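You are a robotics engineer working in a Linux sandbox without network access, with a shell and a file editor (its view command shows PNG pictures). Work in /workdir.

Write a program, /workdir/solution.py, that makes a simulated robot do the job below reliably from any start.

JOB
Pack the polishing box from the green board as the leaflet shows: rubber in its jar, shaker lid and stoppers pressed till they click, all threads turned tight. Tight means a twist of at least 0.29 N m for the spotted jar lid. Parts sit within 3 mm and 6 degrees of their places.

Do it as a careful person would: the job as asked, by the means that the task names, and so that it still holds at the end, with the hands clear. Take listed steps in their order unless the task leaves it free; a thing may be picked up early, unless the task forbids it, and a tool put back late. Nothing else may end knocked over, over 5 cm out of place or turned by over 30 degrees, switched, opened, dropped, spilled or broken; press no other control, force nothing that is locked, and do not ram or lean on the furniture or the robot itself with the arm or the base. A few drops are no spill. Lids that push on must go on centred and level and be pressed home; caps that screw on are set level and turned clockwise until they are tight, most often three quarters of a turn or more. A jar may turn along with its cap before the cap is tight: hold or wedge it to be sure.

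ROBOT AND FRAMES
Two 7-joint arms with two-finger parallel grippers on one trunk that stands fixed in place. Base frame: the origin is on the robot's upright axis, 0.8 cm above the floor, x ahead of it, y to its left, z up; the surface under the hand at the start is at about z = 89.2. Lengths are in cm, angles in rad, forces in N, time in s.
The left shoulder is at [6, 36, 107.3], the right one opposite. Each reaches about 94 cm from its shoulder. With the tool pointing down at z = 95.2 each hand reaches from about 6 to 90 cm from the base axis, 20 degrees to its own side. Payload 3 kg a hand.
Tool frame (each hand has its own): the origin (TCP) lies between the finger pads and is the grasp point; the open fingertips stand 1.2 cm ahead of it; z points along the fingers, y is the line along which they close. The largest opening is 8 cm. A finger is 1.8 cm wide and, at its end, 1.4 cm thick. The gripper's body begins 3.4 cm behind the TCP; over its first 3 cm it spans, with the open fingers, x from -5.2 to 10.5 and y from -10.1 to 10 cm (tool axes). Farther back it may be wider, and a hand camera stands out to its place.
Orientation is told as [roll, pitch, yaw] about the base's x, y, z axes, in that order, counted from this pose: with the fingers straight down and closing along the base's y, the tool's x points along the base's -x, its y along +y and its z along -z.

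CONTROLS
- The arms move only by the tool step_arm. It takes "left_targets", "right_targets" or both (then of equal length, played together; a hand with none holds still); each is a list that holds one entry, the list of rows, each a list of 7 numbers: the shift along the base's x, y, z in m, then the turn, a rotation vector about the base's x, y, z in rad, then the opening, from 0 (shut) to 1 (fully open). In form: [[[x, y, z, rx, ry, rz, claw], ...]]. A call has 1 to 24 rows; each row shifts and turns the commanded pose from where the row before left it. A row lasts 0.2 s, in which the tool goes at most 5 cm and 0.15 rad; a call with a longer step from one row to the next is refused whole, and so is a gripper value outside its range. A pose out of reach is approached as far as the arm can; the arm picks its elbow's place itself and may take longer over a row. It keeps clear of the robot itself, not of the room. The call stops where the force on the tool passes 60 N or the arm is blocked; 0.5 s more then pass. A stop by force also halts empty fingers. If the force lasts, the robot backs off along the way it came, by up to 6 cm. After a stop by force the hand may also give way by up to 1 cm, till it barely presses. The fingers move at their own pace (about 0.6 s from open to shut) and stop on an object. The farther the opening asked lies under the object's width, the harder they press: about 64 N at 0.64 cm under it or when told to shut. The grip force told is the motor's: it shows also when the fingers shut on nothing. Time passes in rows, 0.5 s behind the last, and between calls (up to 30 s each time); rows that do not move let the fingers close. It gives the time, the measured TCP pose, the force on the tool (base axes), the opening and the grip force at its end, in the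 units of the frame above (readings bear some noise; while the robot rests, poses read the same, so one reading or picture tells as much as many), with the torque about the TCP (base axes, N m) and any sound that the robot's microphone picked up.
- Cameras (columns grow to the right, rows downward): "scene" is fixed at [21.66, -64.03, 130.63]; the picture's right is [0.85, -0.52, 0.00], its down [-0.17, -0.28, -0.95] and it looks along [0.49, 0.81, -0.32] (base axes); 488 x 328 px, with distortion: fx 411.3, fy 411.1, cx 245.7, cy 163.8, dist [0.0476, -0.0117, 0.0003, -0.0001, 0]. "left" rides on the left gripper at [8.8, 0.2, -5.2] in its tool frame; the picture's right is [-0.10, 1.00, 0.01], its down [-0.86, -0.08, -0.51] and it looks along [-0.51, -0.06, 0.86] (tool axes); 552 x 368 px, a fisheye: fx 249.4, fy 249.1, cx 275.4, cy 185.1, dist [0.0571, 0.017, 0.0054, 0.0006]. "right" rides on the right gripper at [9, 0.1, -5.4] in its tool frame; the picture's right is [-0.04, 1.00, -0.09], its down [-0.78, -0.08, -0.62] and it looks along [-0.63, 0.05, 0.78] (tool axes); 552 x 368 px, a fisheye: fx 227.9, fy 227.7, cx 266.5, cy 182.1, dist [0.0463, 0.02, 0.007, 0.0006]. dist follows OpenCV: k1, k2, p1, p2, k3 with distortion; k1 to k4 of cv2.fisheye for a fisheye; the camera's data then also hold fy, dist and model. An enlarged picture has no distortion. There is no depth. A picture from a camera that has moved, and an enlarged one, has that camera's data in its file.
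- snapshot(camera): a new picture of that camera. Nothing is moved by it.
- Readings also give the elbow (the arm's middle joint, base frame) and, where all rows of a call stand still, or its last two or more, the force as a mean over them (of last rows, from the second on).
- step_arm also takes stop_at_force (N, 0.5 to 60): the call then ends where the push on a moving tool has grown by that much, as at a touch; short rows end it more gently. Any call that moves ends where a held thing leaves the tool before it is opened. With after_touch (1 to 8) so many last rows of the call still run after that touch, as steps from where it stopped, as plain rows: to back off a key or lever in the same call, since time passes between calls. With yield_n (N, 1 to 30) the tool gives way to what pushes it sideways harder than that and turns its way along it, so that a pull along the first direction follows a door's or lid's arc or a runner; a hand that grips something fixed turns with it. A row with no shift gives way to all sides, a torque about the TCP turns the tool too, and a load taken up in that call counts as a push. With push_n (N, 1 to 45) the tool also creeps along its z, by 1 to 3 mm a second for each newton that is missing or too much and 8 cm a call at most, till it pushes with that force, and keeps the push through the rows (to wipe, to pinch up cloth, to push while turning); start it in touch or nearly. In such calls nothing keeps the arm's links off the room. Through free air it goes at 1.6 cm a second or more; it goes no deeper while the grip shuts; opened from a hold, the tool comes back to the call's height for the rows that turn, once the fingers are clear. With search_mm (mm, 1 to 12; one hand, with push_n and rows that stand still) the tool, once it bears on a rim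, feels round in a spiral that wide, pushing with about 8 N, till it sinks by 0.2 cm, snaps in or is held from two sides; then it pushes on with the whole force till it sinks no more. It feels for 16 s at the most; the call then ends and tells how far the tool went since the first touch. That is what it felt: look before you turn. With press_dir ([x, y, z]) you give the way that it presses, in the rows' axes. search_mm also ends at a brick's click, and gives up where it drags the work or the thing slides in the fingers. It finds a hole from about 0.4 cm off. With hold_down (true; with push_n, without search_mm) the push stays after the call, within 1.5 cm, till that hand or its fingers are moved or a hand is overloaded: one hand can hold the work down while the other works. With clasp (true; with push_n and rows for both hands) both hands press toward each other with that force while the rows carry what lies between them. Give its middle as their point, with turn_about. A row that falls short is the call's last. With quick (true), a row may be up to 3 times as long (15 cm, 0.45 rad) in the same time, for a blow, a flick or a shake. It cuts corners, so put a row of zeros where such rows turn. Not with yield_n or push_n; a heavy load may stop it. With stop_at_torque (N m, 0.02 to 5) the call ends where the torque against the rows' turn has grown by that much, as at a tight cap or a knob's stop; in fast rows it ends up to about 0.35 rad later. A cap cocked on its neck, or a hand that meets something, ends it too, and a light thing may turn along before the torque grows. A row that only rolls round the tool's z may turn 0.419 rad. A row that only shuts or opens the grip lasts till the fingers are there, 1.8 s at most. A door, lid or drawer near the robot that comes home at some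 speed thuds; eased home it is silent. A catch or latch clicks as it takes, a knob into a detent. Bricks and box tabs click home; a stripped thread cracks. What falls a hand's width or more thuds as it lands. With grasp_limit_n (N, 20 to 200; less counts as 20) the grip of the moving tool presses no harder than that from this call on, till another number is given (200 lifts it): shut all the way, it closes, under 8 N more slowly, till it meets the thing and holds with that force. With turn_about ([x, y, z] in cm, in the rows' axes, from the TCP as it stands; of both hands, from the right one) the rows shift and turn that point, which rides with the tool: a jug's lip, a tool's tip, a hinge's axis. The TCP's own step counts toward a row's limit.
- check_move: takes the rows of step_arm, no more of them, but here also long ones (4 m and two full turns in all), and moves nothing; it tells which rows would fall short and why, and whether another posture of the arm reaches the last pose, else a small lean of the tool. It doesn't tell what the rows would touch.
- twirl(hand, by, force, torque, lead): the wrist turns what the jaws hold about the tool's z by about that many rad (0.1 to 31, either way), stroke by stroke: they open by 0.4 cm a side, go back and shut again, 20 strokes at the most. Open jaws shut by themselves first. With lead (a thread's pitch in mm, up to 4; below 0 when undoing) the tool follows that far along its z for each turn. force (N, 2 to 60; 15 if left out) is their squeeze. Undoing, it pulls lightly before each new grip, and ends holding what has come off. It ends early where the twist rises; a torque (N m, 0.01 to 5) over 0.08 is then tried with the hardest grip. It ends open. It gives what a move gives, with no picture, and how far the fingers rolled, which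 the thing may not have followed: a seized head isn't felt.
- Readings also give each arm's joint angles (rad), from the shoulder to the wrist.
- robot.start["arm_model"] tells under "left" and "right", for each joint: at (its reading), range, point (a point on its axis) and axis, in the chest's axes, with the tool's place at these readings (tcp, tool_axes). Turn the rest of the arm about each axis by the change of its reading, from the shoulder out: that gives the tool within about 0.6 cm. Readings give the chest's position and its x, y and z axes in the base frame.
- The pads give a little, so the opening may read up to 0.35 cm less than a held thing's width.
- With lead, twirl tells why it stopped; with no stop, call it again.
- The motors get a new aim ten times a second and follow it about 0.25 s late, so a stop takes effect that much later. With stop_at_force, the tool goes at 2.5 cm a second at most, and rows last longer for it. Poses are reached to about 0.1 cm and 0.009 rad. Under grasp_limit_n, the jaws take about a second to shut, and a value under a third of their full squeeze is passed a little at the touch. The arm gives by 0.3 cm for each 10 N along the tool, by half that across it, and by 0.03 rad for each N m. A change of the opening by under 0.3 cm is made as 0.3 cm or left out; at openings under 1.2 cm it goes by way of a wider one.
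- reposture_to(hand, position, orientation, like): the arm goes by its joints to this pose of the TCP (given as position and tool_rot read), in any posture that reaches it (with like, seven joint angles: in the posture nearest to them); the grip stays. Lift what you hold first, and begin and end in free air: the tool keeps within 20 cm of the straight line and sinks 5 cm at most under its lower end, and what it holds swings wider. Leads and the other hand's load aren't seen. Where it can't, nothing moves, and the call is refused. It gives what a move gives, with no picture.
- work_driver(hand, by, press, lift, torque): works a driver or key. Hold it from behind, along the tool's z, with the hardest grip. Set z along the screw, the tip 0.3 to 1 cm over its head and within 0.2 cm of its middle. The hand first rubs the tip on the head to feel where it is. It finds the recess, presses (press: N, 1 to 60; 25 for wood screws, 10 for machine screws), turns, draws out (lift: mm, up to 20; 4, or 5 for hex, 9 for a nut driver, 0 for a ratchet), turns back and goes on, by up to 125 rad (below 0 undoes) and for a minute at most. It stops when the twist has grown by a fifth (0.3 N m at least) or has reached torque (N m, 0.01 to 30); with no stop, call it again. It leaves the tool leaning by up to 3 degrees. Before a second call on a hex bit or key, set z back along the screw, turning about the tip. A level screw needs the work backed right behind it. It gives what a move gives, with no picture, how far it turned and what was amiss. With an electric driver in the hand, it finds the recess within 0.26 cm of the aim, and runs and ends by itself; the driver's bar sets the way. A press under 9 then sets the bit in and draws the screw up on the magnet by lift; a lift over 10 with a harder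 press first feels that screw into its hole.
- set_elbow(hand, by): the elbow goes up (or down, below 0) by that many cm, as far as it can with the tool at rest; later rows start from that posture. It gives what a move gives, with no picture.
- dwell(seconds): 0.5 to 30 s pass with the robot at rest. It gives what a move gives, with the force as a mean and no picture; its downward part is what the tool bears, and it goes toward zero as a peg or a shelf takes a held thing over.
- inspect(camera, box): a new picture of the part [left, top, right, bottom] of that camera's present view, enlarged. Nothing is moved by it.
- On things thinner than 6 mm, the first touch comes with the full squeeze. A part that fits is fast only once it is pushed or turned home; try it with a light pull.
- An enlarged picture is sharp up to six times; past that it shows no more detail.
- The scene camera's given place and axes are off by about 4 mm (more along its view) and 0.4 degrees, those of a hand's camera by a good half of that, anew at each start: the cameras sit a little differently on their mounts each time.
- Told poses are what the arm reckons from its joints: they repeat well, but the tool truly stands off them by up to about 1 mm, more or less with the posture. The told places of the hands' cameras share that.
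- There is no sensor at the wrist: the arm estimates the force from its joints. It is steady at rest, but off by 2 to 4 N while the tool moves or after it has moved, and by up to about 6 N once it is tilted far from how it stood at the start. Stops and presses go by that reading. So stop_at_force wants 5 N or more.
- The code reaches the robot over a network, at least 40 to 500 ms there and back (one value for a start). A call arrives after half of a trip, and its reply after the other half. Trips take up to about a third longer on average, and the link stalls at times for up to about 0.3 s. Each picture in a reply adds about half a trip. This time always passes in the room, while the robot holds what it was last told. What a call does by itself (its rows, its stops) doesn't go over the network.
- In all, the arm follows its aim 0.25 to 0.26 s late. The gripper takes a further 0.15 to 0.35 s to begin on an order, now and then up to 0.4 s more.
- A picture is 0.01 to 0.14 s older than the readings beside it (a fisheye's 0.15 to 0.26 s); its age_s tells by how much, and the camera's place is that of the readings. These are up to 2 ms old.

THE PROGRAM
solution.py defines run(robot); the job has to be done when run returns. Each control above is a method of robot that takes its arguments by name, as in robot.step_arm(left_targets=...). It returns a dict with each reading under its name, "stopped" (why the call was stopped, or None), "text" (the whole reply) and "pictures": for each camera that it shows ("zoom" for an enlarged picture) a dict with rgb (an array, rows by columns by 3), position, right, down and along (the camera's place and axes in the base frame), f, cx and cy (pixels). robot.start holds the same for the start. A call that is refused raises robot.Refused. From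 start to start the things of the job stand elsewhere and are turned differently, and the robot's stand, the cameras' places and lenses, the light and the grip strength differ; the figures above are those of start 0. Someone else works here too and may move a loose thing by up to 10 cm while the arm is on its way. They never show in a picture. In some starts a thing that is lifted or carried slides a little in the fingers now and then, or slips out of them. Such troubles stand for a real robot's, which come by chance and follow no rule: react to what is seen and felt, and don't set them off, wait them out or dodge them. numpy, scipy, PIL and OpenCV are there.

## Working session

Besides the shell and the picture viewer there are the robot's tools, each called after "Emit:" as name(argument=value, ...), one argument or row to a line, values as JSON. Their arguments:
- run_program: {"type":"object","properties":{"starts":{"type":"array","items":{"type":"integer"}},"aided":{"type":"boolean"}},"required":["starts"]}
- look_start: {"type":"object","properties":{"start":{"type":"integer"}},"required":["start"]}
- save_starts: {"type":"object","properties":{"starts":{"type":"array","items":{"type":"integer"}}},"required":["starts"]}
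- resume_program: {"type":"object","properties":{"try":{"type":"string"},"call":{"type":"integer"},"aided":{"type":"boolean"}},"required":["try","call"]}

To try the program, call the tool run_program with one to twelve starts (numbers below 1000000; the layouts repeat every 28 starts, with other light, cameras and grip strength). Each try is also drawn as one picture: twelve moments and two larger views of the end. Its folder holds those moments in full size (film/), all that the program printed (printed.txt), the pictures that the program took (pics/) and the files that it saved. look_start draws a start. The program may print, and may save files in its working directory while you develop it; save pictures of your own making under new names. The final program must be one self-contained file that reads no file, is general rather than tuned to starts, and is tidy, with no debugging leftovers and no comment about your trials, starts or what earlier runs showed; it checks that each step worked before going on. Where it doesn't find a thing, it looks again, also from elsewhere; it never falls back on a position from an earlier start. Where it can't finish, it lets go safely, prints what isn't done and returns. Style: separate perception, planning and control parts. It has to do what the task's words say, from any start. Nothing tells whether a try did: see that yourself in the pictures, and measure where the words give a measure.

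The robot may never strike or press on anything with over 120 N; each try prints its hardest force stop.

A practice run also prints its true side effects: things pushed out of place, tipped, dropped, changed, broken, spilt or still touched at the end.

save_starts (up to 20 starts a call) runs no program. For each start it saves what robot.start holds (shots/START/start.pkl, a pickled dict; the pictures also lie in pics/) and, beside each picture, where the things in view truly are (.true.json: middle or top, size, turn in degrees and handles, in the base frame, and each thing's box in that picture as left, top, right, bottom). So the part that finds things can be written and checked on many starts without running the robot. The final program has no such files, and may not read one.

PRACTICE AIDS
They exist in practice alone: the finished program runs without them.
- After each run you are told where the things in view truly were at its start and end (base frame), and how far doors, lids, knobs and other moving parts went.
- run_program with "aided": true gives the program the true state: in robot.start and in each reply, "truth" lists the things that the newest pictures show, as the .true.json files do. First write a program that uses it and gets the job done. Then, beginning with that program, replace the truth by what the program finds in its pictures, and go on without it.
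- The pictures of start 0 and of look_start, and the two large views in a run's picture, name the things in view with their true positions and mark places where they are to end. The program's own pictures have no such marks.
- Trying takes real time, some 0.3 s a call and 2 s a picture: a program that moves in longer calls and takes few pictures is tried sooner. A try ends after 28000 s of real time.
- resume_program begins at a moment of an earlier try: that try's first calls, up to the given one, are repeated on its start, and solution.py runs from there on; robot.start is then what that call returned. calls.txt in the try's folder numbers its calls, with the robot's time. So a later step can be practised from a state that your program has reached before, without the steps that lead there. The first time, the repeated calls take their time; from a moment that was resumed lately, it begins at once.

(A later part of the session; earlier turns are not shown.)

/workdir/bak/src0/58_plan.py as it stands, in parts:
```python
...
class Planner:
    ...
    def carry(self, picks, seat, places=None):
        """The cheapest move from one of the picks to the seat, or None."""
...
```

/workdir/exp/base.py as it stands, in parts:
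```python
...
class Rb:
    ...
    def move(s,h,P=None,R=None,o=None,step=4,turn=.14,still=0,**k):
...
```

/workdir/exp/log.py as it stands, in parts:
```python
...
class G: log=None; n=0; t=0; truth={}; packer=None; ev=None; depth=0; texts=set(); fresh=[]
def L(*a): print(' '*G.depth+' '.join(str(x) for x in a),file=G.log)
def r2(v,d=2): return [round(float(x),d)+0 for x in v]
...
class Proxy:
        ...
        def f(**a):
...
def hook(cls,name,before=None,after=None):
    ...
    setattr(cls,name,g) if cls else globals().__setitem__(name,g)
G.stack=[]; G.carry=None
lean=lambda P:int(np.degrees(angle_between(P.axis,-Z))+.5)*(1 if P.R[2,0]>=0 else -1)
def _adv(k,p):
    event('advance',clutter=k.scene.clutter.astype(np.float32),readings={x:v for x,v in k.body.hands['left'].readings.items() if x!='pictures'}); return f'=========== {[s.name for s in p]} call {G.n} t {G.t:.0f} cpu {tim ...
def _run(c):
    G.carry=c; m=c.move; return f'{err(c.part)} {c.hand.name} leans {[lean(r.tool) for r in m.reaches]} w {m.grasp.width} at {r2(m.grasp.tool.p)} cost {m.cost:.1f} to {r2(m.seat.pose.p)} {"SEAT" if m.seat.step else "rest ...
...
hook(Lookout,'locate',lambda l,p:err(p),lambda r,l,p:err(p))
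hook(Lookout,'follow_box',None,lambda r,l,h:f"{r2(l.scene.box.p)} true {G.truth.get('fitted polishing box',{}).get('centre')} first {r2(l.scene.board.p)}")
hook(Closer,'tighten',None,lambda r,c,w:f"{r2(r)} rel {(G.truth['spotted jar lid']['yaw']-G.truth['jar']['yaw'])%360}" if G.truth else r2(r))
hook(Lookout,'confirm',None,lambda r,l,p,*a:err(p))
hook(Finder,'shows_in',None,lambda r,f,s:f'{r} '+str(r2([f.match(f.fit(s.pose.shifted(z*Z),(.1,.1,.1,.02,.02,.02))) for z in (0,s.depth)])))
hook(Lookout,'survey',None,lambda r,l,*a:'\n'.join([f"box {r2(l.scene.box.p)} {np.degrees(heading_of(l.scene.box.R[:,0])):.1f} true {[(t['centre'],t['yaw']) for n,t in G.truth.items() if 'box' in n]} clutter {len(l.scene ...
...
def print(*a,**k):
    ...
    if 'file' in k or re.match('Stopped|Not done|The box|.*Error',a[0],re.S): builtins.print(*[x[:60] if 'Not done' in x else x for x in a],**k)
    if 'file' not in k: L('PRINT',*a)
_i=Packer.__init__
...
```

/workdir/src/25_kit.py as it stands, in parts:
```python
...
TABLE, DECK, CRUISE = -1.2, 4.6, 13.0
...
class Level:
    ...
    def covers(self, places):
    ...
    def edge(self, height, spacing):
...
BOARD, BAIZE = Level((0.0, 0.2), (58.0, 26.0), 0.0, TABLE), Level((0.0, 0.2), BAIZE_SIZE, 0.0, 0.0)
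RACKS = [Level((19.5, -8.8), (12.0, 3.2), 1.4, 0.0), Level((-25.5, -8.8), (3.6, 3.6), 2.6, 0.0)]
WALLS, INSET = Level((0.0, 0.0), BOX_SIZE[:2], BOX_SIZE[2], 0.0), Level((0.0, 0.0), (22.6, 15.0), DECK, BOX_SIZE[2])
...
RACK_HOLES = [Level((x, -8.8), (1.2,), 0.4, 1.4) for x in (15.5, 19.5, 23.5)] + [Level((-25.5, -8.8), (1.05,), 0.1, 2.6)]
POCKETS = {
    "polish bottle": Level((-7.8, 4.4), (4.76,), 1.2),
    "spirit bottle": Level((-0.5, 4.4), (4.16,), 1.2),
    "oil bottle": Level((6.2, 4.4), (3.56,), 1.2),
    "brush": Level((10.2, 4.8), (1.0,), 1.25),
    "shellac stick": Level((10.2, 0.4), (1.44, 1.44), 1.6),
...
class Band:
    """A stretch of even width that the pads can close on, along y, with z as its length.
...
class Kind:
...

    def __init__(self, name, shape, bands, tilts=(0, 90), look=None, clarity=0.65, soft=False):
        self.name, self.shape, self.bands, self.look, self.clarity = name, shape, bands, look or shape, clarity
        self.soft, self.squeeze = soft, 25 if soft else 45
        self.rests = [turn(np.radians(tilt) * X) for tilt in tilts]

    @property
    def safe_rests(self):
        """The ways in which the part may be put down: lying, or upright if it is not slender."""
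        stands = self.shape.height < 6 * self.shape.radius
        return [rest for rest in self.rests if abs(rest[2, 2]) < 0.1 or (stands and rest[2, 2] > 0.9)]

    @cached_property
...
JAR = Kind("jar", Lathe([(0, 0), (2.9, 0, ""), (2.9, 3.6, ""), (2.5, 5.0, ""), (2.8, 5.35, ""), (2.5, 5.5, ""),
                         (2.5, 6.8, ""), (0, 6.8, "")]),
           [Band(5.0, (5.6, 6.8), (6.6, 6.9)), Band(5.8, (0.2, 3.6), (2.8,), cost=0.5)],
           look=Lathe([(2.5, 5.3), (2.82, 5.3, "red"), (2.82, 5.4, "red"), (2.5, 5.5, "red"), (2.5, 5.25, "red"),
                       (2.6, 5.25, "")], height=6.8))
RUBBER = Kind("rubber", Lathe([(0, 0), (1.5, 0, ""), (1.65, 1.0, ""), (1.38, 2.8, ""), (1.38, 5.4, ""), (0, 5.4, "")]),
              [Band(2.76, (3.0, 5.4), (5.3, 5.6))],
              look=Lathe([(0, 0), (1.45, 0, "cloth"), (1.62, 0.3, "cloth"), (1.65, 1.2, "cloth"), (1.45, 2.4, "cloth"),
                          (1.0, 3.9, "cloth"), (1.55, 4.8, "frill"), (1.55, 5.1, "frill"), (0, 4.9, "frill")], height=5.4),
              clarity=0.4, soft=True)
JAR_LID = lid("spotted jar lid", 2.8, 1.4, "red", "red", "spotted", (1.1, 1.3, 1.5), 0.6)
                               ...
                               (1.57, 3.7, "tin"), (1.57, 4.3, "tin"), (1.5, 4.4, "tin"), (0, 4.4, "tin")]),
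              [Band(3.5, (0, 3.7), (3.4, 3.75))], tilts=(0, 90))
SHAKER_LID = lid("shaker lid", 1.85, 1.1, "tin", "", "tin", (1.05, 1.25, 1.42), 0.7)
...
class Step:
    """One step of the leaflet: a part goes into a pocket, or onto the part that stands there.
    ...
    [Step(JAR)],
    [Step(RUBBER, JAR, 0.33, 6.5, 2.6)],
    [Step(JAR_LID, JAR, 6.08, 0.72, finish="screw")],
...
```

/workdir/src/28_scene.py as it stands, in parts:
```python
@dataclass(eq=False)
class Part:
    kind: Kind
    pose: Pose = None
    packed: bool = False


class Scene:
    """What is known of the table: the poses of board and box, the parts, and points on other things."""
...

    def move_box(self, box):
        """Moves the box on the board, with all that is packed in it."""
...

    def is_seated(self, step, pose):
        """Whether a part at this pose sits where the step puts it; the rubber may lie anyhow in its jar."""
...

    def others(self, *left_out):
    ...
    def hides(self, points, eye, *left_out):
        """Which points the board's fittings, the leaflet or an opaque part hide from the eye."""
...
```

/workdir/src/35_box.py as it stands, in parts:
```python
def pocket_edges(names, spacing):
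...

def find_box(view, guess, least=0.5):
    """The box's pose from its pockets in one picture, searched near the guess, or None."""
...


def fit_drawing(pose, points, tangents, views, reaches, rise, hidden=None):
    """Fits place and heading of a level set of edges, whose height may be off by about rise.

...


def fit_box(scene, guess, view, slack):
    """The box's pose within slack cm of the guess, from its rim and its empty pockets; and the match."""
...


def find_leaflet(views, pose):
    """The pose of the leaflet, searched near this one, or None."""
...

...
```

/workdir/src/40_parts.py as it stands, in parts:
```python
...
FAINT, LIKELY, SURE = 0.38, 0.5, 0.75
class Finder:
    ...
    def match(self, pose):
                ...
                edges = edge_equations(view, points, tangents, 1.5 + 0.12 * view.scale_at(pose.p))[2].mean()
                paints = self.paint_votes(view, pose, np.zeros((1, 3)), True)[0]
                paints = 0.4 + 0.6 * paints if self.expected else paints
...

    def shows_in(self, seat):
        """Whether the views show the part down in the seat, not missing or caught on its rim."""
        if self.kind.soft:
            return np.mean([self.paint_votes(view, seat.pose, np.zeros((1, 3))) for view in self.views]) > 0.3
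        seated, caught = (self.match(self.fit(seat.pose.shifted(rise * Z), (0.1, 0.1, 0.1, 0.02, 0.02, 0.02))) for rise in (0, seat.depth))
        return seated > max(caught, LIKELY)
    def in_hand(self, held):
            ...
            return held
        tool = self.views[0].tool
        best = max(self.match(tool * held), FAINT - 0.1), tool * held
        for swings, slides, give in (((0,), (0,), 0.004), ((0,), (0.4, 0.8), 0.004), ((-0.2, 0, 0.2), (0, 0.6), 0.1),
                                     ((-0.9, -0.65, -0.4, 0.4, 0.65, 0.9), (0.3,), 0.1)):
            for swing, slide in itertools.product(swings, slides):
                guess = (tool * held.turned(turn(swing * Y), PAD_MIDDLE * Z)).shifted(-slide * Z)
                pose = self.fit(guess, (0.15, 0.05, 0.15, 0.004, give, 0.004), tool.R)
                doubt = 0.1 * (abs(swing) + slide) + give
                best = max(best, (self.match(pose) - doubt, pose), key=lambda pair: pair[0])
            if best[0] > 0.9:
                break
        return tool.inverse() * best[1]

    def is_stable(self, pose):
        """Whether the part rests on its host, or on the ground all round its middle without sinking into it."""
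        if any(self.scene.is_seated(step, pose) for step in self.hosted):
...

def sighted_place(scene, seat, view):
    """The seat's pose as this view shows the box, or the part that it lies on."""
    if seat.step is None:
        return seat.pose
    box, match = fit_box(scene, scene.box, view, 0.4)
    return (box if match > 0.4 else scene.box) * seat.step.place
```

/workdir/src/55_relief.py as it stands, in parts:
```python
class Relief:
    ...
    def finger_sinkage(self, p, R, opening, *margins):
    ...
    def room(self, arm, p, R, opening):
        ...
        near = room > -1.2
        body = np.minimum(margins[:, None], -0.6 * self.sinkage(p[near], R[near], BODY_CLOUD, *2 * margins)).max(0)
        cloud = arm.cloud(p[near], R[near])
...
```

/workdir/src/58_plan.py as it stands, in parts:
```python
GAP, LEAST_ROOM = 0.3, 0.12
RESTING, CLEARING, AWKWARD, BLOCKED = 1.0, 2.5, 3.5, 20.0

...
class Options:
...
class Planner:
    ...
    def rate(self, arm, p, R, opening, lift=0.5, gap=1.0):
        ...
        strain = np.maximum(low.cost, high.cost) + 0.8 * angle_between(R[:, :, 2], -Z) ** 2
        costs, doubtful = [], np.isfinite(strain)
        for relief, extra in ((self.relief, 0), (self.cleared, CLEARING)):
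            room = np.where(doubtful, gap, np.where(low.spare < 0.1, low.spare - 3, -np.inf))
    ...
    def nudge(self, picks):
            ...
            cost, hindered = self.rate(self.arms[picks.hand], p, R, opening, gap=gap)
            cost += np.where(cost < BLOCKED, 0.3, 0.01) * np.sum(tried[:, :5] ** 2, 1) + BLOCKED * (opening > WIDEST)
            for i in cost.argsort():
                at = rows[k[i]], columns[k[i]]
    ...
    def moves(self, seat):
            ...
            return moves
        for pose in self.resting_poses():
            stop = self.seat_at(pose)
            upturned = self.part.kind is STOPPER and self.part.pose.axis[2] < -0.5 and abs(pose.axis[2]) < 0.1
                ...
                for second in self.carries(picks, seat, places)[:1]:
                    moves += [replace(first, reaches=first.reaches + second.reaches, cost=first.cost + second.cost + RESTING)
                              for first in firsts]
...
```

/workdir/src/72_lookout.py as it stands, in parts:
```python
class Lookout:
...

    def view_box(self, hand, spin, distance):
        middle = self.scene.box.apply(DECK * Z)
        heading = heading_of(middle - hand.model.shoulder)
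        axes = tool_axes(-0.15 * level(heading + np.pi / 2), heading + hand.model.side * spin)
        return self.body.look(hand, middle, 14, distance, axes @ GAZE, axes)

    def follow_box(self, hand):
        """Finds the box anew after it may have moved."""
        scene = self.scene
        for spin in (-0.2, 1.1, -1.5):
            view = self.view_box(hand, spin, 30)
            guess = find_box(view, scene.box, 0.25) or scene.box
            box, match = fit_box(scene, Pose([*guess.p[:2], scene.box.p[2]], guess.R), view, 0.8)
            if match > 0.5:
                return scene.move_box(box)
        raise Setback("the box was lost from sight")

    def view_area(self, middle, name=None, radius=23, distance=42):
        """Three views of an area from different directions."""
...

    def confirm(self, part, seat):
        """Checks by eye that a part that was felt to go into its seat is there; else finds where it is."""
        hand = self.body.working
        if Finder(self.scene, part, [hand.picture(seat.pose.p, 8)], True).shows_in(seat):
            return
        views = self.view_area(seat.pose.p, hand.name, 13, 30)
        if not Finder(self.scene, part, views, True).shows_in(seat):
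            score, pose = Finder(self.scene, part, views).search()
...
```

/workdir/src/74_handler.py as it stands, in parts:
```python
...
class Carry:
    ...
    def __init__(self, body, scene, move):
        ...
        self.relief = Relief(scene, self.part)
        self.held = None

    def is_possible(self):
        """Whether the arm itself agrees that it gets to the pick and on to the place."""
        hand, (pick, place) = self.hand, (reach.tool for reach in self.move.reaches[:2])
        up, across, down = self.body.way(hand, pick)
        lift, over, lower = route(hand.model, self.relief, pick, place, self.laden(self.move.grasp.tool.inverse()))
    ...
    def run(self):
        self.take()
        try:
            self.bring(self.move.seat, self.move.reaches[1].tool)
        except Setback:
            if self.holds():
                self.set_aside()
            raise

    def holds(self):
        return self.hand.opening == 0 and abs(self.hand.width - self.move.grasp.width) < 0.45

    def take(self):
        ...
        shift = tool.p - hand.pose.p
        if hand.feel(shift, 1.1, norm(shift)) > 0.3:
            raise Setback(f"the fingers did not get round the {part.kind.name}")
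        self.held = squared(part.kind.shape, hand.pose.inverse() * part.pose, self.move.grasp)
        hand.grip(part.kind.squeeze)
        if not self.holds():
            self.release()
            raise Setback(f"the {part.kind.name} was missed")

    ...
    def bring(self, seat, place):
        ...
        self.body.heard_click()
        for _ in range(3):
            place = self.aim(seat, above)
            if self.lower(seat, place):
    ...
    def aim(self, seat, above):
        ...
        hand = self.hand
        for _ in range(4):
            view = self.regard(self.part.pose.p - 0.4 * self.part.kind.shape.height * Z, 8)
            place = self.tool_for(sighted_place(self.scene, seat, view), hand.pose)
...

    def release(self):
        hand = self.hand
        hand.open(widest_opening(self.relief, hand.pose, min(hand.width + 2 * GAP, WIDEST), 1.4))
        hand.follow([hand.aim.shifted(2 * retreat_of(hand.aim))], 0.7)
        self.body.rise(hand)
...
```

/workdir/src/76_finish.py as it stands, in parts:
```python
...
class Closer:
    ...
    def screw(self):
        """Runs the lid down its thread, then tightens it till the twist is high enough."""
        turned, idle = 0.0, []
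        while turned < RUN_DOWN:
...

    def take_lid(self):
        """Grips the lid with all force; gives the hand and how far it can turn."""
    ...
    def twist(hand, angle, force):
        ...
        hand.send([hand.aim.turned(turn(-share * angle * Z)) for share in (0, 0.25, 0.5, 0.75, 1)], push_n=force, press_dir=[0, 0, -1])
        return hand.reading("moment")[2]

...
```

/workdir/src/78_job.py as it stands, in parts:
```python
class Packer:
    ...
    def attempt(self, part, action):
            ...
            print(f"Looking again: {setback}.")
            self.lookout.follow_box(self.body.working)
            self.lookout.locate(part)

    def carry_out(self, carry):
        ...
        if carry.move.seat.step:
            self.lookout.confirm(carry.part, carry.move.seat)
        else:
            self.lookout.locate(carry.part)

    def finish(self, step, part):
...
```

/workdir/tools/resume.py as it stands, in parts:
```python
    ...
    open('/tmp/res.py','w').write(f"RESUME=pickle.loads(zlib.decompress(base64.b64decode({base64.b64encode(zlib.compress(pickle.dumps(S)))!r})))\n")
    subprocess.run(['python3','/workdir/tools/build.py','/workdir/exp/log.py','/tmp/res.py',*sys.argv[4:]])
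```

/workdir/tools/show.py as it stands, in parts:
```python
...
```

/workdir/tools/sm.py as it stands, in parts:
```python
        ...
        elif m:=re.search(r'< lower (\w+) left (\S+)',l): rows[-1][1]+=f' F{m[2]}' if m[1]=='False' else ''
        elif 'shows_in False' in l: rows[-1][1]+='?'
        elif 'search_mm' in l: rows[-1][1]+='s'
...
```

```bash
cd /workdir && cat > /tmp/e.py <<'EOF'
from ed import *
# ---- kit
sub('src/25_kit.py','[Band(2.76, (3.0, 5.4), (5.3, 5.6))]','[Band(2.76, (3.0, 5.4), (4.5, 4.8))]','clarity=0.4, soft=True','clarity=0.37, squeeze=25, soft=True',
 'Step(RUBBER, JAR, 0.33, 6.5, 2.6)','Step(RUBBER, JAR, 0.33, 6.5, 3.4)',
 'clarity=0.65, soft=False):','clarity=0.65, squeeze=45, soft=False):','self.soft, self.squeeze = soft, 25 if soft else 45','self.squeeze, self.soft = squeeze, soft',
 '(3.4, 3.75))], tilts=(0, 90))','(3.4, 3.75))], squeeze=32)')
# ---- scene
between('src/28_scene.py','    def move_box','    def is_seated','''    def shift(self, board, box):
        """Moves the board with the parts that lie on it, and the box with those that are in it."""
        for part in self.others():
            if self.covers(WALLS, part.pose.p):
                part.pose = box * self.box.inverse() * part.pose
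            elif self.covers(BOARD, part.pose.p):
                part.pose = board * self.board.inverse() * part.pose
        self.board, self.box = board, box

''')
sub('src/28_scene.py','''    packed: bool = False
''','''    packed: bool = False
    carries: int = 0
    mishaps: tuple = ()
''','''class Part:
''','''class Part:
    """A part, how often it was carried, and the tool poses at which that went wrong."""
''')
# ---- box
between('src/35_box.py','def find_box','def fit_drawing','''def board_edges(spacing):
    return joined([area.edge(area.height, spacing) for area in RACKS] + [hole.edge(hole.rim, spacing) for hole in RACK_HOLES]
                  + [area.edge(0, 3 * spacing) for area in (BOARD, BAIZE)])


def search_drawing(guess, points, tangents, view, shifts, yaws):
    """Of these shifts and turns of a set of edges, the pose at which the view shows them best."""
    poses = [guess.turned(turn(yaw * Z)) for yaw in np.radians(yaws)]
    votes = np.array([edge_votes(view, pose.apply(points), tangents @ pose.R.T, shifts, 0.3) for pose in poses])
    which, shift = np.unravel_index(votes.argmax(), votes.shape)
    return poses[which].shifted(shifts[shift])


def find_box(view, guess):
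    """The empty box's pose from its pockets in one picture, searched near the guess, or None."""
    sight = guess.apply(DECK * Z) - view.pose.p
    places = grid(steps(-5, 5, 0.4), steps(-5, 5, 0.4), [0])
    shifts = np.vstack([places + rise * sight / sight[2] for rise in (-2, -0.7, 0.7, 2)])
    box = search_drawing(guess, *pocket_edges(POCKETS, 1.2), view, shifts, np.r_[-12:13:2, 168:193:2])
    box, match = fit_drawing(box, *pocket_edges(POCKETS, 0.3), [view], (10, 10, 8, 6, 4, 3, 2), 5.0)
    return box if match > 0.5 else None


''')
between('src/35_box.py','def fit_box','def find_leaflet','''def box_edges(scene, spacing):
    """The box's rim and those of its empty pockets."""
    empty = set(POCKETS) - {part.kind.name for part in scene.parts if part.packed}
    return joined([WALLS.edge(WALLS.height, 2.5 * spacing), INSET.edge(INSET.rim, 2.5 * spacing)]
                  + [POCKETS[name].edge(DECK, spacing) for name in sorted(empty)])


def fit_frame(scene, guess, edges, view):
    """The pose of box or board, with these edges, within a few mm of the guess; and the match."""
    return fit_drawing(guess, *edges, [view], 1.2 + np.geomspace(0.4, 0.06, 6) * view.scale, 0.005, scene.hides)


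def track_frame(scene, last, edges, view):
    """The pose of box or board, which may have been pushed some way since it was last seen; or None."""
    seen = ~scene.hides(last.apply(edges[0]), view.pose.p)
    shifts = grid(steps(-4, 4, 0.25), steps(-4, 4, 0.25), [0])
    guess = search_drawing(last, *(values[seen][::3] for values in edges), view, shifts, np.arange(-8, 9))
    pose, match = max((fit_frame(scene, start, edges, view) for start in (last, guess)), key=lambda fit: fit[1])
    return pose if match > 0.45 else None


''')
between('src/40_parts.py','def sighted_place',None,'''def sighted_place(scene, seat, view):
    """The seat's pose as this view shows the box, or the part that it lies on."""
    if seat.step is None:
        return seat.pose
    box, match = fit_frame(scene, scene.box, box_edges(scene, 0.15), view)
    place = (box if match > 0.4 else scene.box) * seat.step.place
    for host in (part for part in scene.parts if part.kind is seat.step.host):
        finder = Finder(scene, host, [view], True)
        pose = finder.fit(Pose([*place.p[:2], host.pose.p[2]], host.pose.R), (0.08, 0.08, 0.01, 0.001, 0.001, 0.001))
        if finder.match(pose) > LIKELY:
            place = Pose([*pose.p[:2], place.p[2]], place.R)
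    return place
''')
between('src/40_parts.py','        tool = self.views[0].tool\n        best','    def is_stable','''        tool = self.views[0].tool
        fits = [(max(self.match(tool * held), FAINT - 0.1), tool * held)]
        for slide in (0, 0.4, 0.8, -0.4):
            pose = self.fit((tool * held).shifted(-slide * Z), (0.003, 0.003, 0.2, 0.001, 0.001, 0.001))
            fits.append((self.match(pose) - 0.1 * abs(slide), pose))
        for swings, slides, give in (((0,), (0, 0.5), 0.004), ((-0.2, 0, 0.2), (0, 0.6), 0.1),
                                     ((-0.9, -0.65, -0.4, 0.4, 0.65, 0.9), (0.3,), 0.1)):
            if max(score for score, _ in fits) < 0.9:
                for swing, slide in itertools.product(swings, slides):
                    guess = (tool * held.turned(turn(swing * Y), PAD_MIDDLE * Z)).shifted(-slide * Z)
                    pose = self.fit(guess, (0.15, 0.05, 0.15, 0.004, give, 0.004), tool.R)
                    fits.append((self.match(pose) - 0.15 - 0.1 * (abs(swing) + slide) - give / 2, pose))
        return tool.inverse() * max(fits, key=lambda fit: fit[0])[1]

''')
# ---- relief / plan
sub('src/55_relief.py','BODY_CLOUD, *2 * margins)','BODY_CLOUD, 0.5, 0.75, 1.0, 2.0)')
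sub('src/58_plan.py','''        costs, doubtful = [], np.isfinite(strain)
''','''        for mishap in self.part.mishaps:
            strain += MISHAP * (norm(p - mishap.p) < 2) * (np.sum(R * mishap.R, (1, 2)) > 2.8)
        costs, doubtful = [], np.isfinite(strain)
''','RESTING, CLEARING, AWKWARD, BLOCKED = 1.0, 2.5, 3.5, 20.0','RESTING, MISHAP, CLEARING, AWKWARD, BLOCKED = 1.0, 1.5, 2.5, 3.5, 20.0',
'cost=first.cost + second.cost + RESTING)','cost=first.cost + second.cost + detour)',
'''        for pose in self.resting_poses():
            stop =''','''        detour = RESTING * (1 + 1.5 * self.part.carries)
        for pose in self.resting_poses():
            stop =''',
'''            cost += np.where(cost < BLOCKED, 0.3, 0.01) * np.sum(tried[:, :5] ** 2, 1) + BLOCKED * (opening > WIDEST)
''','''            pinched = [self.relief.finger_sinkage(p, R, share * opening + (1 - share) * widths[k], 0)[0] > 0 for share in (0, 0.35, 0.7)]
            cost += np.where(cost < BLOCKED, 0.3, 0.01) * np.sum(tried[:, :5] ** 2, 1)
            cost += BLOCKED * ((opening > WIDEST) | (np.any(pinched, 0) & (cost < BLOCKED) & ~hindered))
''')
# ---- lookout
between('src/72_lookout.py','    def view_box','    def view_area','''    def view_box(self, hand, spin, distance):
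        middle = self.scene.box.apply(DECK * Z)
        heading = heading_of(middle - hand.model.shoulder)
        axes = tool_axes(-0.15 * level(heading + np.pi / 2), heading + hand.model.side * spin)
        return self.body.look(hand, middle, 14, distance, axes @ GAZE, axes)

    def follow_box(self):
        """Finds box and board anew after they may have been pushed."""
        scene, hand = self.scene, self.body.working
        for spin in (-0.2, 1.1, -1.5):
            box = track_frame(scene, scene.box, box_edges(scene, 0.15), self.view_box(hand, spin, 33))
            board = track_frame(scene, scene.board, board_edges(0.15), hand.picture(scene.board.p, 34))
            if box and board:
                return scene.shift(board, box)
        raise Setback("the box was lost from sight")

''')
# ---- carry
sub('src/74_handler.py','''        self.held = None
''','''        self.held, self.searched = None, False
''','''        """Whether the arm itself agrees that it gets to the pick and on to the place."""
        hand, (pick, place) = self.hand, (reach.tool for reach in self.move.reaches[:2])
''','''        """Whether the fingers' ways in and out are free, and the arm itself agrees that it gets to the pick and the place."""
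        hand, (pick, place) = self.hand, (reach.tool for reach in self.move.reaches[:2])
        for reach in self.move.reaches[:2]:
            way = [reach.tool.shifted(height * retreat_of(reach.tool)) for height in (0.6, 1.2, 2.0, 3.0)]
            if self.relief.room(hand.model, *stack(way), reach.opening).min() < LEAST_ROOM:
                return False
''','''        self.take()
        try:
            self.bring(self.move.seat, self.move.reaches[1].tool)
        except Setback:
            if self.holds():
                self.set_aside()
            raise
''','''        self.take()
        self.part.carries += 1
        try:
            self.bring(self.move.seat, self.move.reaches[1].tool)
        except Setback:
            self.part.mishaps += (self.move.reaches[1].tool,)
            if self.holds():
                self.set_aside()
            raise
''','abs(self.hand.width - self.move.grasp.width) < 0.45','-0.6 < self.hand.width - self.move.grasp.width < 0.35',
'''        if hand.feel(shift, 1.1, norm(shift)) > 0.3:
            raise Setback(f"the fingers did not get round the {part.kind.name}")
        self.held = squared(part.kind.shape, hand.pose.inverse() * part.pose, self.move.grasp)
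        hand.grip(part.kind.squeeze)
        if not self.holds():
            self.release()
''','''        if hand.feel(shift, 1.1, norm(shift)) < 0.3:
            self.held = squared(part.kind.shape, hand.pose.inverse() * part.pose, self.move.grasp)
            hand.grip(part.kind.squeeze)
        if not self.holds():
            part.mishaps += (tool,)
            self.release()
''','''        hand.open(widest_opening(self.relief, hand.pose, min(hand.width + 2 * GAP, WIDEST), 1.4))
''','''        if hand.opening == 0:
            hand.open(widest_opening(self.relief, hand.pose, min(hand.width + 2 * GAP, WIDEST), 1.4))
''','''        for _ in range(3):
            place = self.aim''','''        for _ in range(4):
            place = self.aim''')
between('src/74_handler.py','        for _ in range(3):\n            left','    def release','''        left, slack = hand.pose.p[2] - place.p[2], min((seat.depth - seat.short) / 2, 0.6) or 0.6
        if hand.feel(-(left + 0.8) * Z, left - seat.depth, left - seat.short, left + 0.4) < 0.15:
            return False
        for _ in range(2 if seat.depth else 0):
            caught = hand.pose.p[2]
            if caught - place.p[2] > seat.short + slack:
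                self.searched = True
                hand.push(12, search_mm=3)
            if caught - hand.pose.p[2] < 0.2:
                break
        return -slack < hand.pose.p[2] - place.p[2] < seat.short + slack

''')
# ---- screw
between('src/76_finish.py','        turned, idle = 0.0, []','    def take_lid','''        turned = 0.0
        while turned < RUN_DOWN:
            hand, room = self.take_lid()
            while turned < RUN_DOWN and room >= 2 * STROKE:
                self.twist(hand, 2 * STROKE, 20)
                turned, room = turned + 2 * STROKE, room - 2 * STROKE
            self.leave_lid(hand)
        for wedge in (27, 29, 30, 30):
            if np.mean([self.tighten(side * wedge * self.scene.box.R[:, 0]) for side in (1, -1)]) > TIGHT:
                return
        raise Setback(f"the {self.part.kind.name} did not get tight")

    def tighten(self, wedge):
        """Turns on while this sideways force wedges the jar in its pocket; gives the twist felt."""
        hand, room = self.take_lid()
        hand.push(PRESS)
        self.lean(hand, wedge, PRESS)
        before = hand.twist
        twists = [self.twist(hand, min(STROKE, room / 3), PRESS) for _ in range(3)]
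        after = self.leave_lid(hand)
        return np.mean(twists) - (before + after) / 2

''')
between('src/76_finish.py','        return hand.reading("moment")[2]',None,'''        return hand.twist

    @staticmethod
    def lean(hand, sideways, force):
        """Bears on the held lid with about this sideways force while pushing down."""
        for _ in range(7):
            lacking = (sideways + hand.force) * [1, 1, 0]
            if norm(lacking) > 3:
                hand.send([hand.aim.shifted(min(0.035 * norm(lacking), 0.5) * unit(lacking))] * 2, push_n=force, press_dir=[0, 0, -1])

    def leave_lid(self, hand):
        """Eases off and lets go; gives the twist that the hand reads without a load."""
        self.lean(hand, 0 * Z, 30)
        hand.push(TOUCH)
        hand.open(hand.width + 1.8)
        idle = hand.twist
        hand.follow([hand.aim.shifted(2 * Z)], 0.7)
        return idle
''')
sub('src/70_hand.py','''    @property
    def width''','''    @property
    def twist(self):
        return self.reading("moment")[2]

    @property
    def width''')
sub('src/78_job.py','''            self.lookout.follow_box(self.body.working)
            self.lookout.locate''','''            self.lookout.follow_box()
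            self.lookout.locate''','self.lookout.follow_box(self.body.working)','self.lookout.follow_box()',
'''            self.lookout.confirm(carry.part, carry.move.seat)
        else:
            self.lookout.locate(carry.part)
''','''            if carry.searched:
                self.lookout.follow_box()
            self.lookout.confirm(carry.part, carry.move.seat.depth)
        else:
            self.lookout.locate(carry.part)
''')
sub('src/72_lookout.py','def confirm(self, part, seat)','def confirm(self, part, depth)','go into its seat is there','go into its seat, by depth, is there','[hand.picture(seat.pose.p, 8)], True).shows_in(seat)','[hand.picture(part.pose.p, 8)], True).shows_down(depth)',
'self.view_area(seat.pose.p,','self.view_area(part.pose.p,','views, True).shows_in(seat)','views, True).shows_down(depth)')
sub('src/40_parts.py','''def shows_in(self, seat):
        """Whether the views show the part down in the seat, not missing or caught on its rim."""
''','''def shows_down(self, depth):
        """Whether the views show the part down in its seat, not missing or caught on the rim, by depth higher."""
        pose = self.part.pose
''','view, seat.pose, np.zeros','view, pose, np.zeros','self.fit(seat.pose.shifted','self.fit(pose.shifted','(0, seat.depth))','(0, depth))')
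sub('exp/log.py',"hook(Finder,'shows_in',None,lambda r,f,s:f'{r} '+str(r2([f.match(f.fit(s.pose.shifted(z*Z),(.1,.1,.1,.02,.02,.02))) for z in (0,s.depth)])))","hook(Finder,'shows_down',None,lambda r,f,s:f'{r} '+str(r2([f.match(f.fit(f.part.pose.shifted(z*Z),(.1,.1,.1,.02,.02,.02))) for z in (0,s)])))",
'''lambda r,l,h:f"{r2(l.scene.box.p)} true {G.truth.get('fitted polishing box',{}).get('centre')} first {r2(l.scene.board.p)}")''','''lambda r,l:f"{r2(l.scene.box.p)} true {G.truth.get('fitted polishing box',{}).get('centre')} board {r2(l.scene.board.apply(.2*Y))} true {G.truth.get('baize work board',{}).get('centre')}")''',
'f"{r2(r)} rel','f"{r:.2f} rel','if G.truth else r2(r))','if G.truth else round(r,2))',
"def _adv(k,p):\n","def _adv(k,p):\n    if G.setbacks>=MAXSET: raise Setback('dev limit')\n",
"    if 'file' not in k: L('PRINT',*a)","    if 'file' not in k: L('PRINT',*a); G.setbacks+='Looking again' in a[0]",
"G.stack=[];","MAXSET=7; G.setbacks=0; G.stack=[];")
sub('tools/sm.py','shows_in False','shows_down False')
EOF
./py /tmp/e.py; ./py tools/build.py exp/log.py; cat exp/planx.py | cut -c1-250
```

```text
import sys,time; sys.path.insert(0,'tools')
from data import *
cv2.setNumThreads(1)
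st=pickle.load(open('shots/0/start.pkl','rb')); ARMS={h:ArmModel(st['arm_model'][h],np.array(st['chest position'])) for h in HANDS}
def scene(s,clut=True):
    cal,box=pickle.load(open(RUNS[s]+'/cal.pkl','rb')); sc=Scene(); sc.board=sc.box=box; sc.leaflet=box*Pose([0,23.7,12.05])
    for p,d in zip(sc.parts,pickle.load(open(RUNS[s]+'/det.pkl','rb'))): p.pose=Pose(*d) if d else None
    if sc.parts[3].pose and sc.parts[3].pose.axis[2]<0: sc.parts[3].pose.R=sc.parts[3].pose.R@DOWN
    if clut: sc.clutter,sc.leaflet=pickle.load(open(RUNS[s]+'/clut.pkl','rb'))
    return sc
ln=lambda P:int(np.degrees(angle_between(P.axis,-Z))+.5)*(1 if P.R[2,0]>=0 else -1)
def one(s):
    sc=scene(s); out=f'{s}:'; t0=time.time()
    for step in itertools.chain(*STEPS):
        p=[p for p in sc.parts if p.kind is step.kind and not p.packed][0]; seat=Seat(sc.box*step.place,step.depth,step.short); o=''; hard=False
        for k in range(6):
            if p.pose is None: break
            m=next(Planner(sc,ARMS,p).plan(seat),None)
            if m is None: o+=' NONE'; hard=True; break
            o+=f' {m.part.kind.name[:4]+">" if m.part is not p else ""}{m.reaches[0].hand[0]}{ln(m.reaches[0].tool)},{ln(m.reaches[1].tool)}:{m.cost:.1f}'; m.part.pose=Finder(sc,m.part,[]).laid_flat(m.seat.pose); hard|=m.cost>4.5+seat.short or k>0
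            if m.seat is seat: break
        if hard or ALL: out+=' |'+step.kind.name.replace(' bottle','').replace('spotted ','').replace('shellac ','').replace('cork ','')+o
        p.pose=seat.pose; p.packed=True
    return out+f' {time.time()-t0:.0f}s'
ALL=len(sys.argv)>1
if __name__=='__main__':
    t0=time.time(); print({p.kind.name:len(p.kind.grasps) for p in Scene().parts},time.time()-t0)
    from multiprocessing import Pool
    with Pool(2) as P:
        for o in P.imap(one,[int(a) for a in sys.argv[1:]] or sorted(RUNS)): print(o,flush=True)
```

```bash
cd /workdir && cat > /tmp/v.py <<'EOF'
from ev import *
from collections import defaultdict
R=defaultdict(list)
for d in runs('017','019'):
    E=[e for e in events(d) if e['kind']=='view']; k=0
    for e in E:
        if 'follow_box' in e['stack'] and k<3:
            k+=1; s=scene_of(e); v=view_of(e); b=track_frame(s,s.box.shifted([1.5,-1,0]).turned(turn(.04*Z)),box_edges(s,.15),v); print(d[9:],'box',b and (b.p-e['truth']['fitted polishing box']['centre'])[:2],end=' ')
        if 'regard' not in e['stack'] or e['step'] is None: continue
        st=ALLSTEPS[e['step']]
        if not st.host: continue
        s=scene_of(e); v=view_of(e); h=[p for p in s.parts if p.kind is st.host][0]; t=true_of(e,h); p=s.parts[e['part']]; p.pose=v.tool*P(e['held'])
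        pl=sighted_place(s,Seat(None,step=st),v); b,m=fit_frame(s,s.box,box_edges(s,.15),v)
        f=Finder(s,h,[v],True); sc=f.match(Pose([*pl.p[:2],h.pose.p[2]]))
        fr=np.c_[unit(np.cross(v.tool.R[:,1],-Z)),v.tool.R[:,1]]
        R[st.name].append(np.r_[((s.box*st.place).p-t['centre'])*[1,1,0]@fr,((b*st.place).p-t['centre'])*[1,1,0]@fr,m,(pl.p-t['centre'])*[1,1,0]@fr,sc])
print()
for k in R: r=np.array(R[k]); print(k,len(r),'\n  med',np.median(r,0),'\n  mad',1.5*np.median(abs(r-np.median(r,0)),0),'\n  max',abs(r).max(0))
EOF
./py /tmp/v.py; ./py exp/det.py > /tmp/det.txt; grep -o '!![^!]\{0,28\}' /tmp/det.txt | tr '\n' ';'; ./py exp/planx.py | cut -c1-330
```

```text
0 box [-0.09 -0.02] 1 box [-0.01 -0.01] 1 box [-0.02  0.04] 1 box [-0.02 -0.  ] 3 box [-0.03 -0.05] 3 box [ 0.01 -0.1 ] 3 box [-0.01 -0.12] 4 box [-0.01 -0.  ] 5 box [-0.05 -0.06] 6 box [-0.01 -0.06] 6 box [ 0.02 -0.06] 6 box [ 0.02 -0.06] 
rubber 19 
  med [-0.03 -0.02 -0.01 -0.06  0.71  0.05 -0.01  1.07] 
  mad [0.04 0.06 0.06 0.05 0.04 0.03 0.05 0.05] 
  max [0.09 0.09 0.12 0.16 0.9  0.08 0.09 1.16]
spotted jar lid 22 
  med [-0.03  0.01 -0.01 -0.02  0.72 -0.   -0.02  1.03] 
  mad [0.05 0.09 0.07 0.11 0.07 0.08 0.1  0.14] 
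  max [0.3  0.41 0.24 0.21 0.79 0.24 0.41 1.16]
shaker lid 13 
  med [ 0.02  0.03  0.07  0.01  0.68  0.07 -0.03  0.2 ] 
  mad [0.18 0.08 0.21 0.09 0.28 0.18 0.11 0.3 ] 
  max [0.59 0.35 0.59 0.24 0.88 0.59 0.35 0.83]
stopper of the polish bottle 14 
  med [ 0.02 -0.01  0.04  0.05  0.53 -0.01  0.03  0.64] 
  mad [0.09 0.21 0.18 0.13 0.16 0.06 0.15 0.38] 
  max [0.25 0.66 0.36 0.78 0.7  0.36 0.78 0.89]
stopper of the spirit bottle 5 
  med [-0.02 -0.25 -0.01 -0.1   0.58  0.05 -0.03  0.64] 
  mad [0.22 0.04 0.04 0.05 0.04 0.02 0.01 0.56] 
  max [0.18 0.28 0.19 0.14 0.68 0.19 0.14 1.02]
stopper of the oil bottle 5 
  med [-0.04 -0.03 -0.   -0.02  0.49  0.03 -0.06  0.64] 
  mad [0.32 0.08 0.01 0.13 0.21 0.03 0.16 0.48] 
  max [0.3  0.25 0.17 0.25 0.72 0.17 0.25 0.95]
!!e0.39 t91/88 stopper .87/.00;!!e0.23 t10/0 stopper .70/.00 ;!!e0.60 t60/0 20s;!!e0.22 t9/0 stopper .78/.00 s;!!e0.09 t7/0 stopper .67/.00 2;!!e0.35 t0/0 stopper 1.06/.00 ;{'spirit bottle': 164, 'oil bottle': 169, 'polish bottle': 154, 'spotted jar lid': 144, 'cork block': 450, 'shellac stick': 572, 'shaker': 75, 'jar': 66, 'shaker lid': 138, 'brush': 316, 'rubber': 69, 'stopper': 472} 1.261979341506958
1: |stick oil >r7,8:0.8 poli>r7,8:0.9 NONE |block r-22,68:5.4 l0,0:0.7 |stopper r45,-23:6.7 r30,-60:3.3 |stopper r45,-23:6.5 l-23,68:3.3 39s
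2: |stick l-8,-8:7.3 r45,-45:3.3 24s
3: |stick l0,0:7.5 l45,-45:4.3 |spirit r0,0:4.2 r45,-45:2.1 17s
4: |stick oil >r8,8:0.8 r-7,-8:6.1 r38,-53:3.0 |spirit r31,30:7.2 r-30,60:2.6 |stopper r0,0:5.8 r38,-53:3.3 |stopper l45,-23:6.8 r23,-68:3.1 28s
5: |stick l7,8:7.5 l45,-45:4.0 12s
6: |stick r2,0:7.0 r45,-45:3.8 |block oil >r0,0:0.8 r-15,-15:1.5 16s
7: |stick r0,0:8.9 r53,-37:5.3 |stopper r45,-23:6.7 l-23,68:3.3 29s
8: |stick l0,0:6.0 r45,-45:3.1 10s
9: |shaker lid l30,30:5.0 |stick spir>r7,8:0.8 oil >r7,8:0.8 r7,8:5.3 r45,-45:2.6 |stopper l45,-23:6.7 r45,-45:3.1 |stopper l45,-23:6.7 r45,-45:3.0 31s
10: |stick oil >r0,0:0.8 l0,0:8.1 r53,-38:4.4 |block r-22,68:4.6 l0,0:0.7 20s
11: |stick cork>l15,15:0.8 spir>r8,8:0.8 r45,-45:4.4 24s
12: |shaker l10,0:6.0 r45,-45:3.7 |shaker lid l37,37:5.4 |stick r-8,-8:5.0 r45,-45:2.5 |spirit r0,0:4.0 r45,-45:1.9 |oil l8,8:3.9 r45,-45:2.0 25s
13: |stick l0,0:7.4 l45,-45:4.5 |block oil >r7,8:0.8 r8,8:0.8 |spirit r0,0:4.0 r45,-45:1.9 20s
14: |stick l-9,0:6.4 r45,-45:3.5 |spirit r0,0:4.5 r45,-45:2.6 |stopper l45,-23:6.8 l23,-68:3.2 |stopper r45,-23:6.9 r45,-45:3.4 26s
15: |shaker lid NONE |stick spir>r0,0:0.8 poli>r7,8:0.9 r45,-45:4.5 |block r-22,68:4.5 l0,0:0.7 24s
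16: |jar lid NONE |stick r0,0:7.0 l45,-45:3.8 |stopper l45,-23:7.0 r45,-45:3.1 18s
17: |stick l0,0:6.3 r45,-45:3.4 |block r-23,68:5.3 l0,0:1.2 12s
18: |stick cork>l0,0:0.7 oil >r7,8:0.8 poli>r7,8:0.8 r45,-45:2.8 |stopper r45,-23:6.6 l23,-68:3.3 42s
19: |stick l0,0:7.1 r45,-45:4.3 |spirit r0,0:4.0 r45,-45:2.0 26s
21: |stick l7,8:8.3 l52,-38:4.5 |stopper l0,0:5.3 l23,-68:3.2 20s
26: |rubber NONE |stick r7,8:7.5 r45,-45:3.6 13s
28: |stick r-33,53:5.1 |spirit r-30,60:4.3 l8,8:0.8 28s
```

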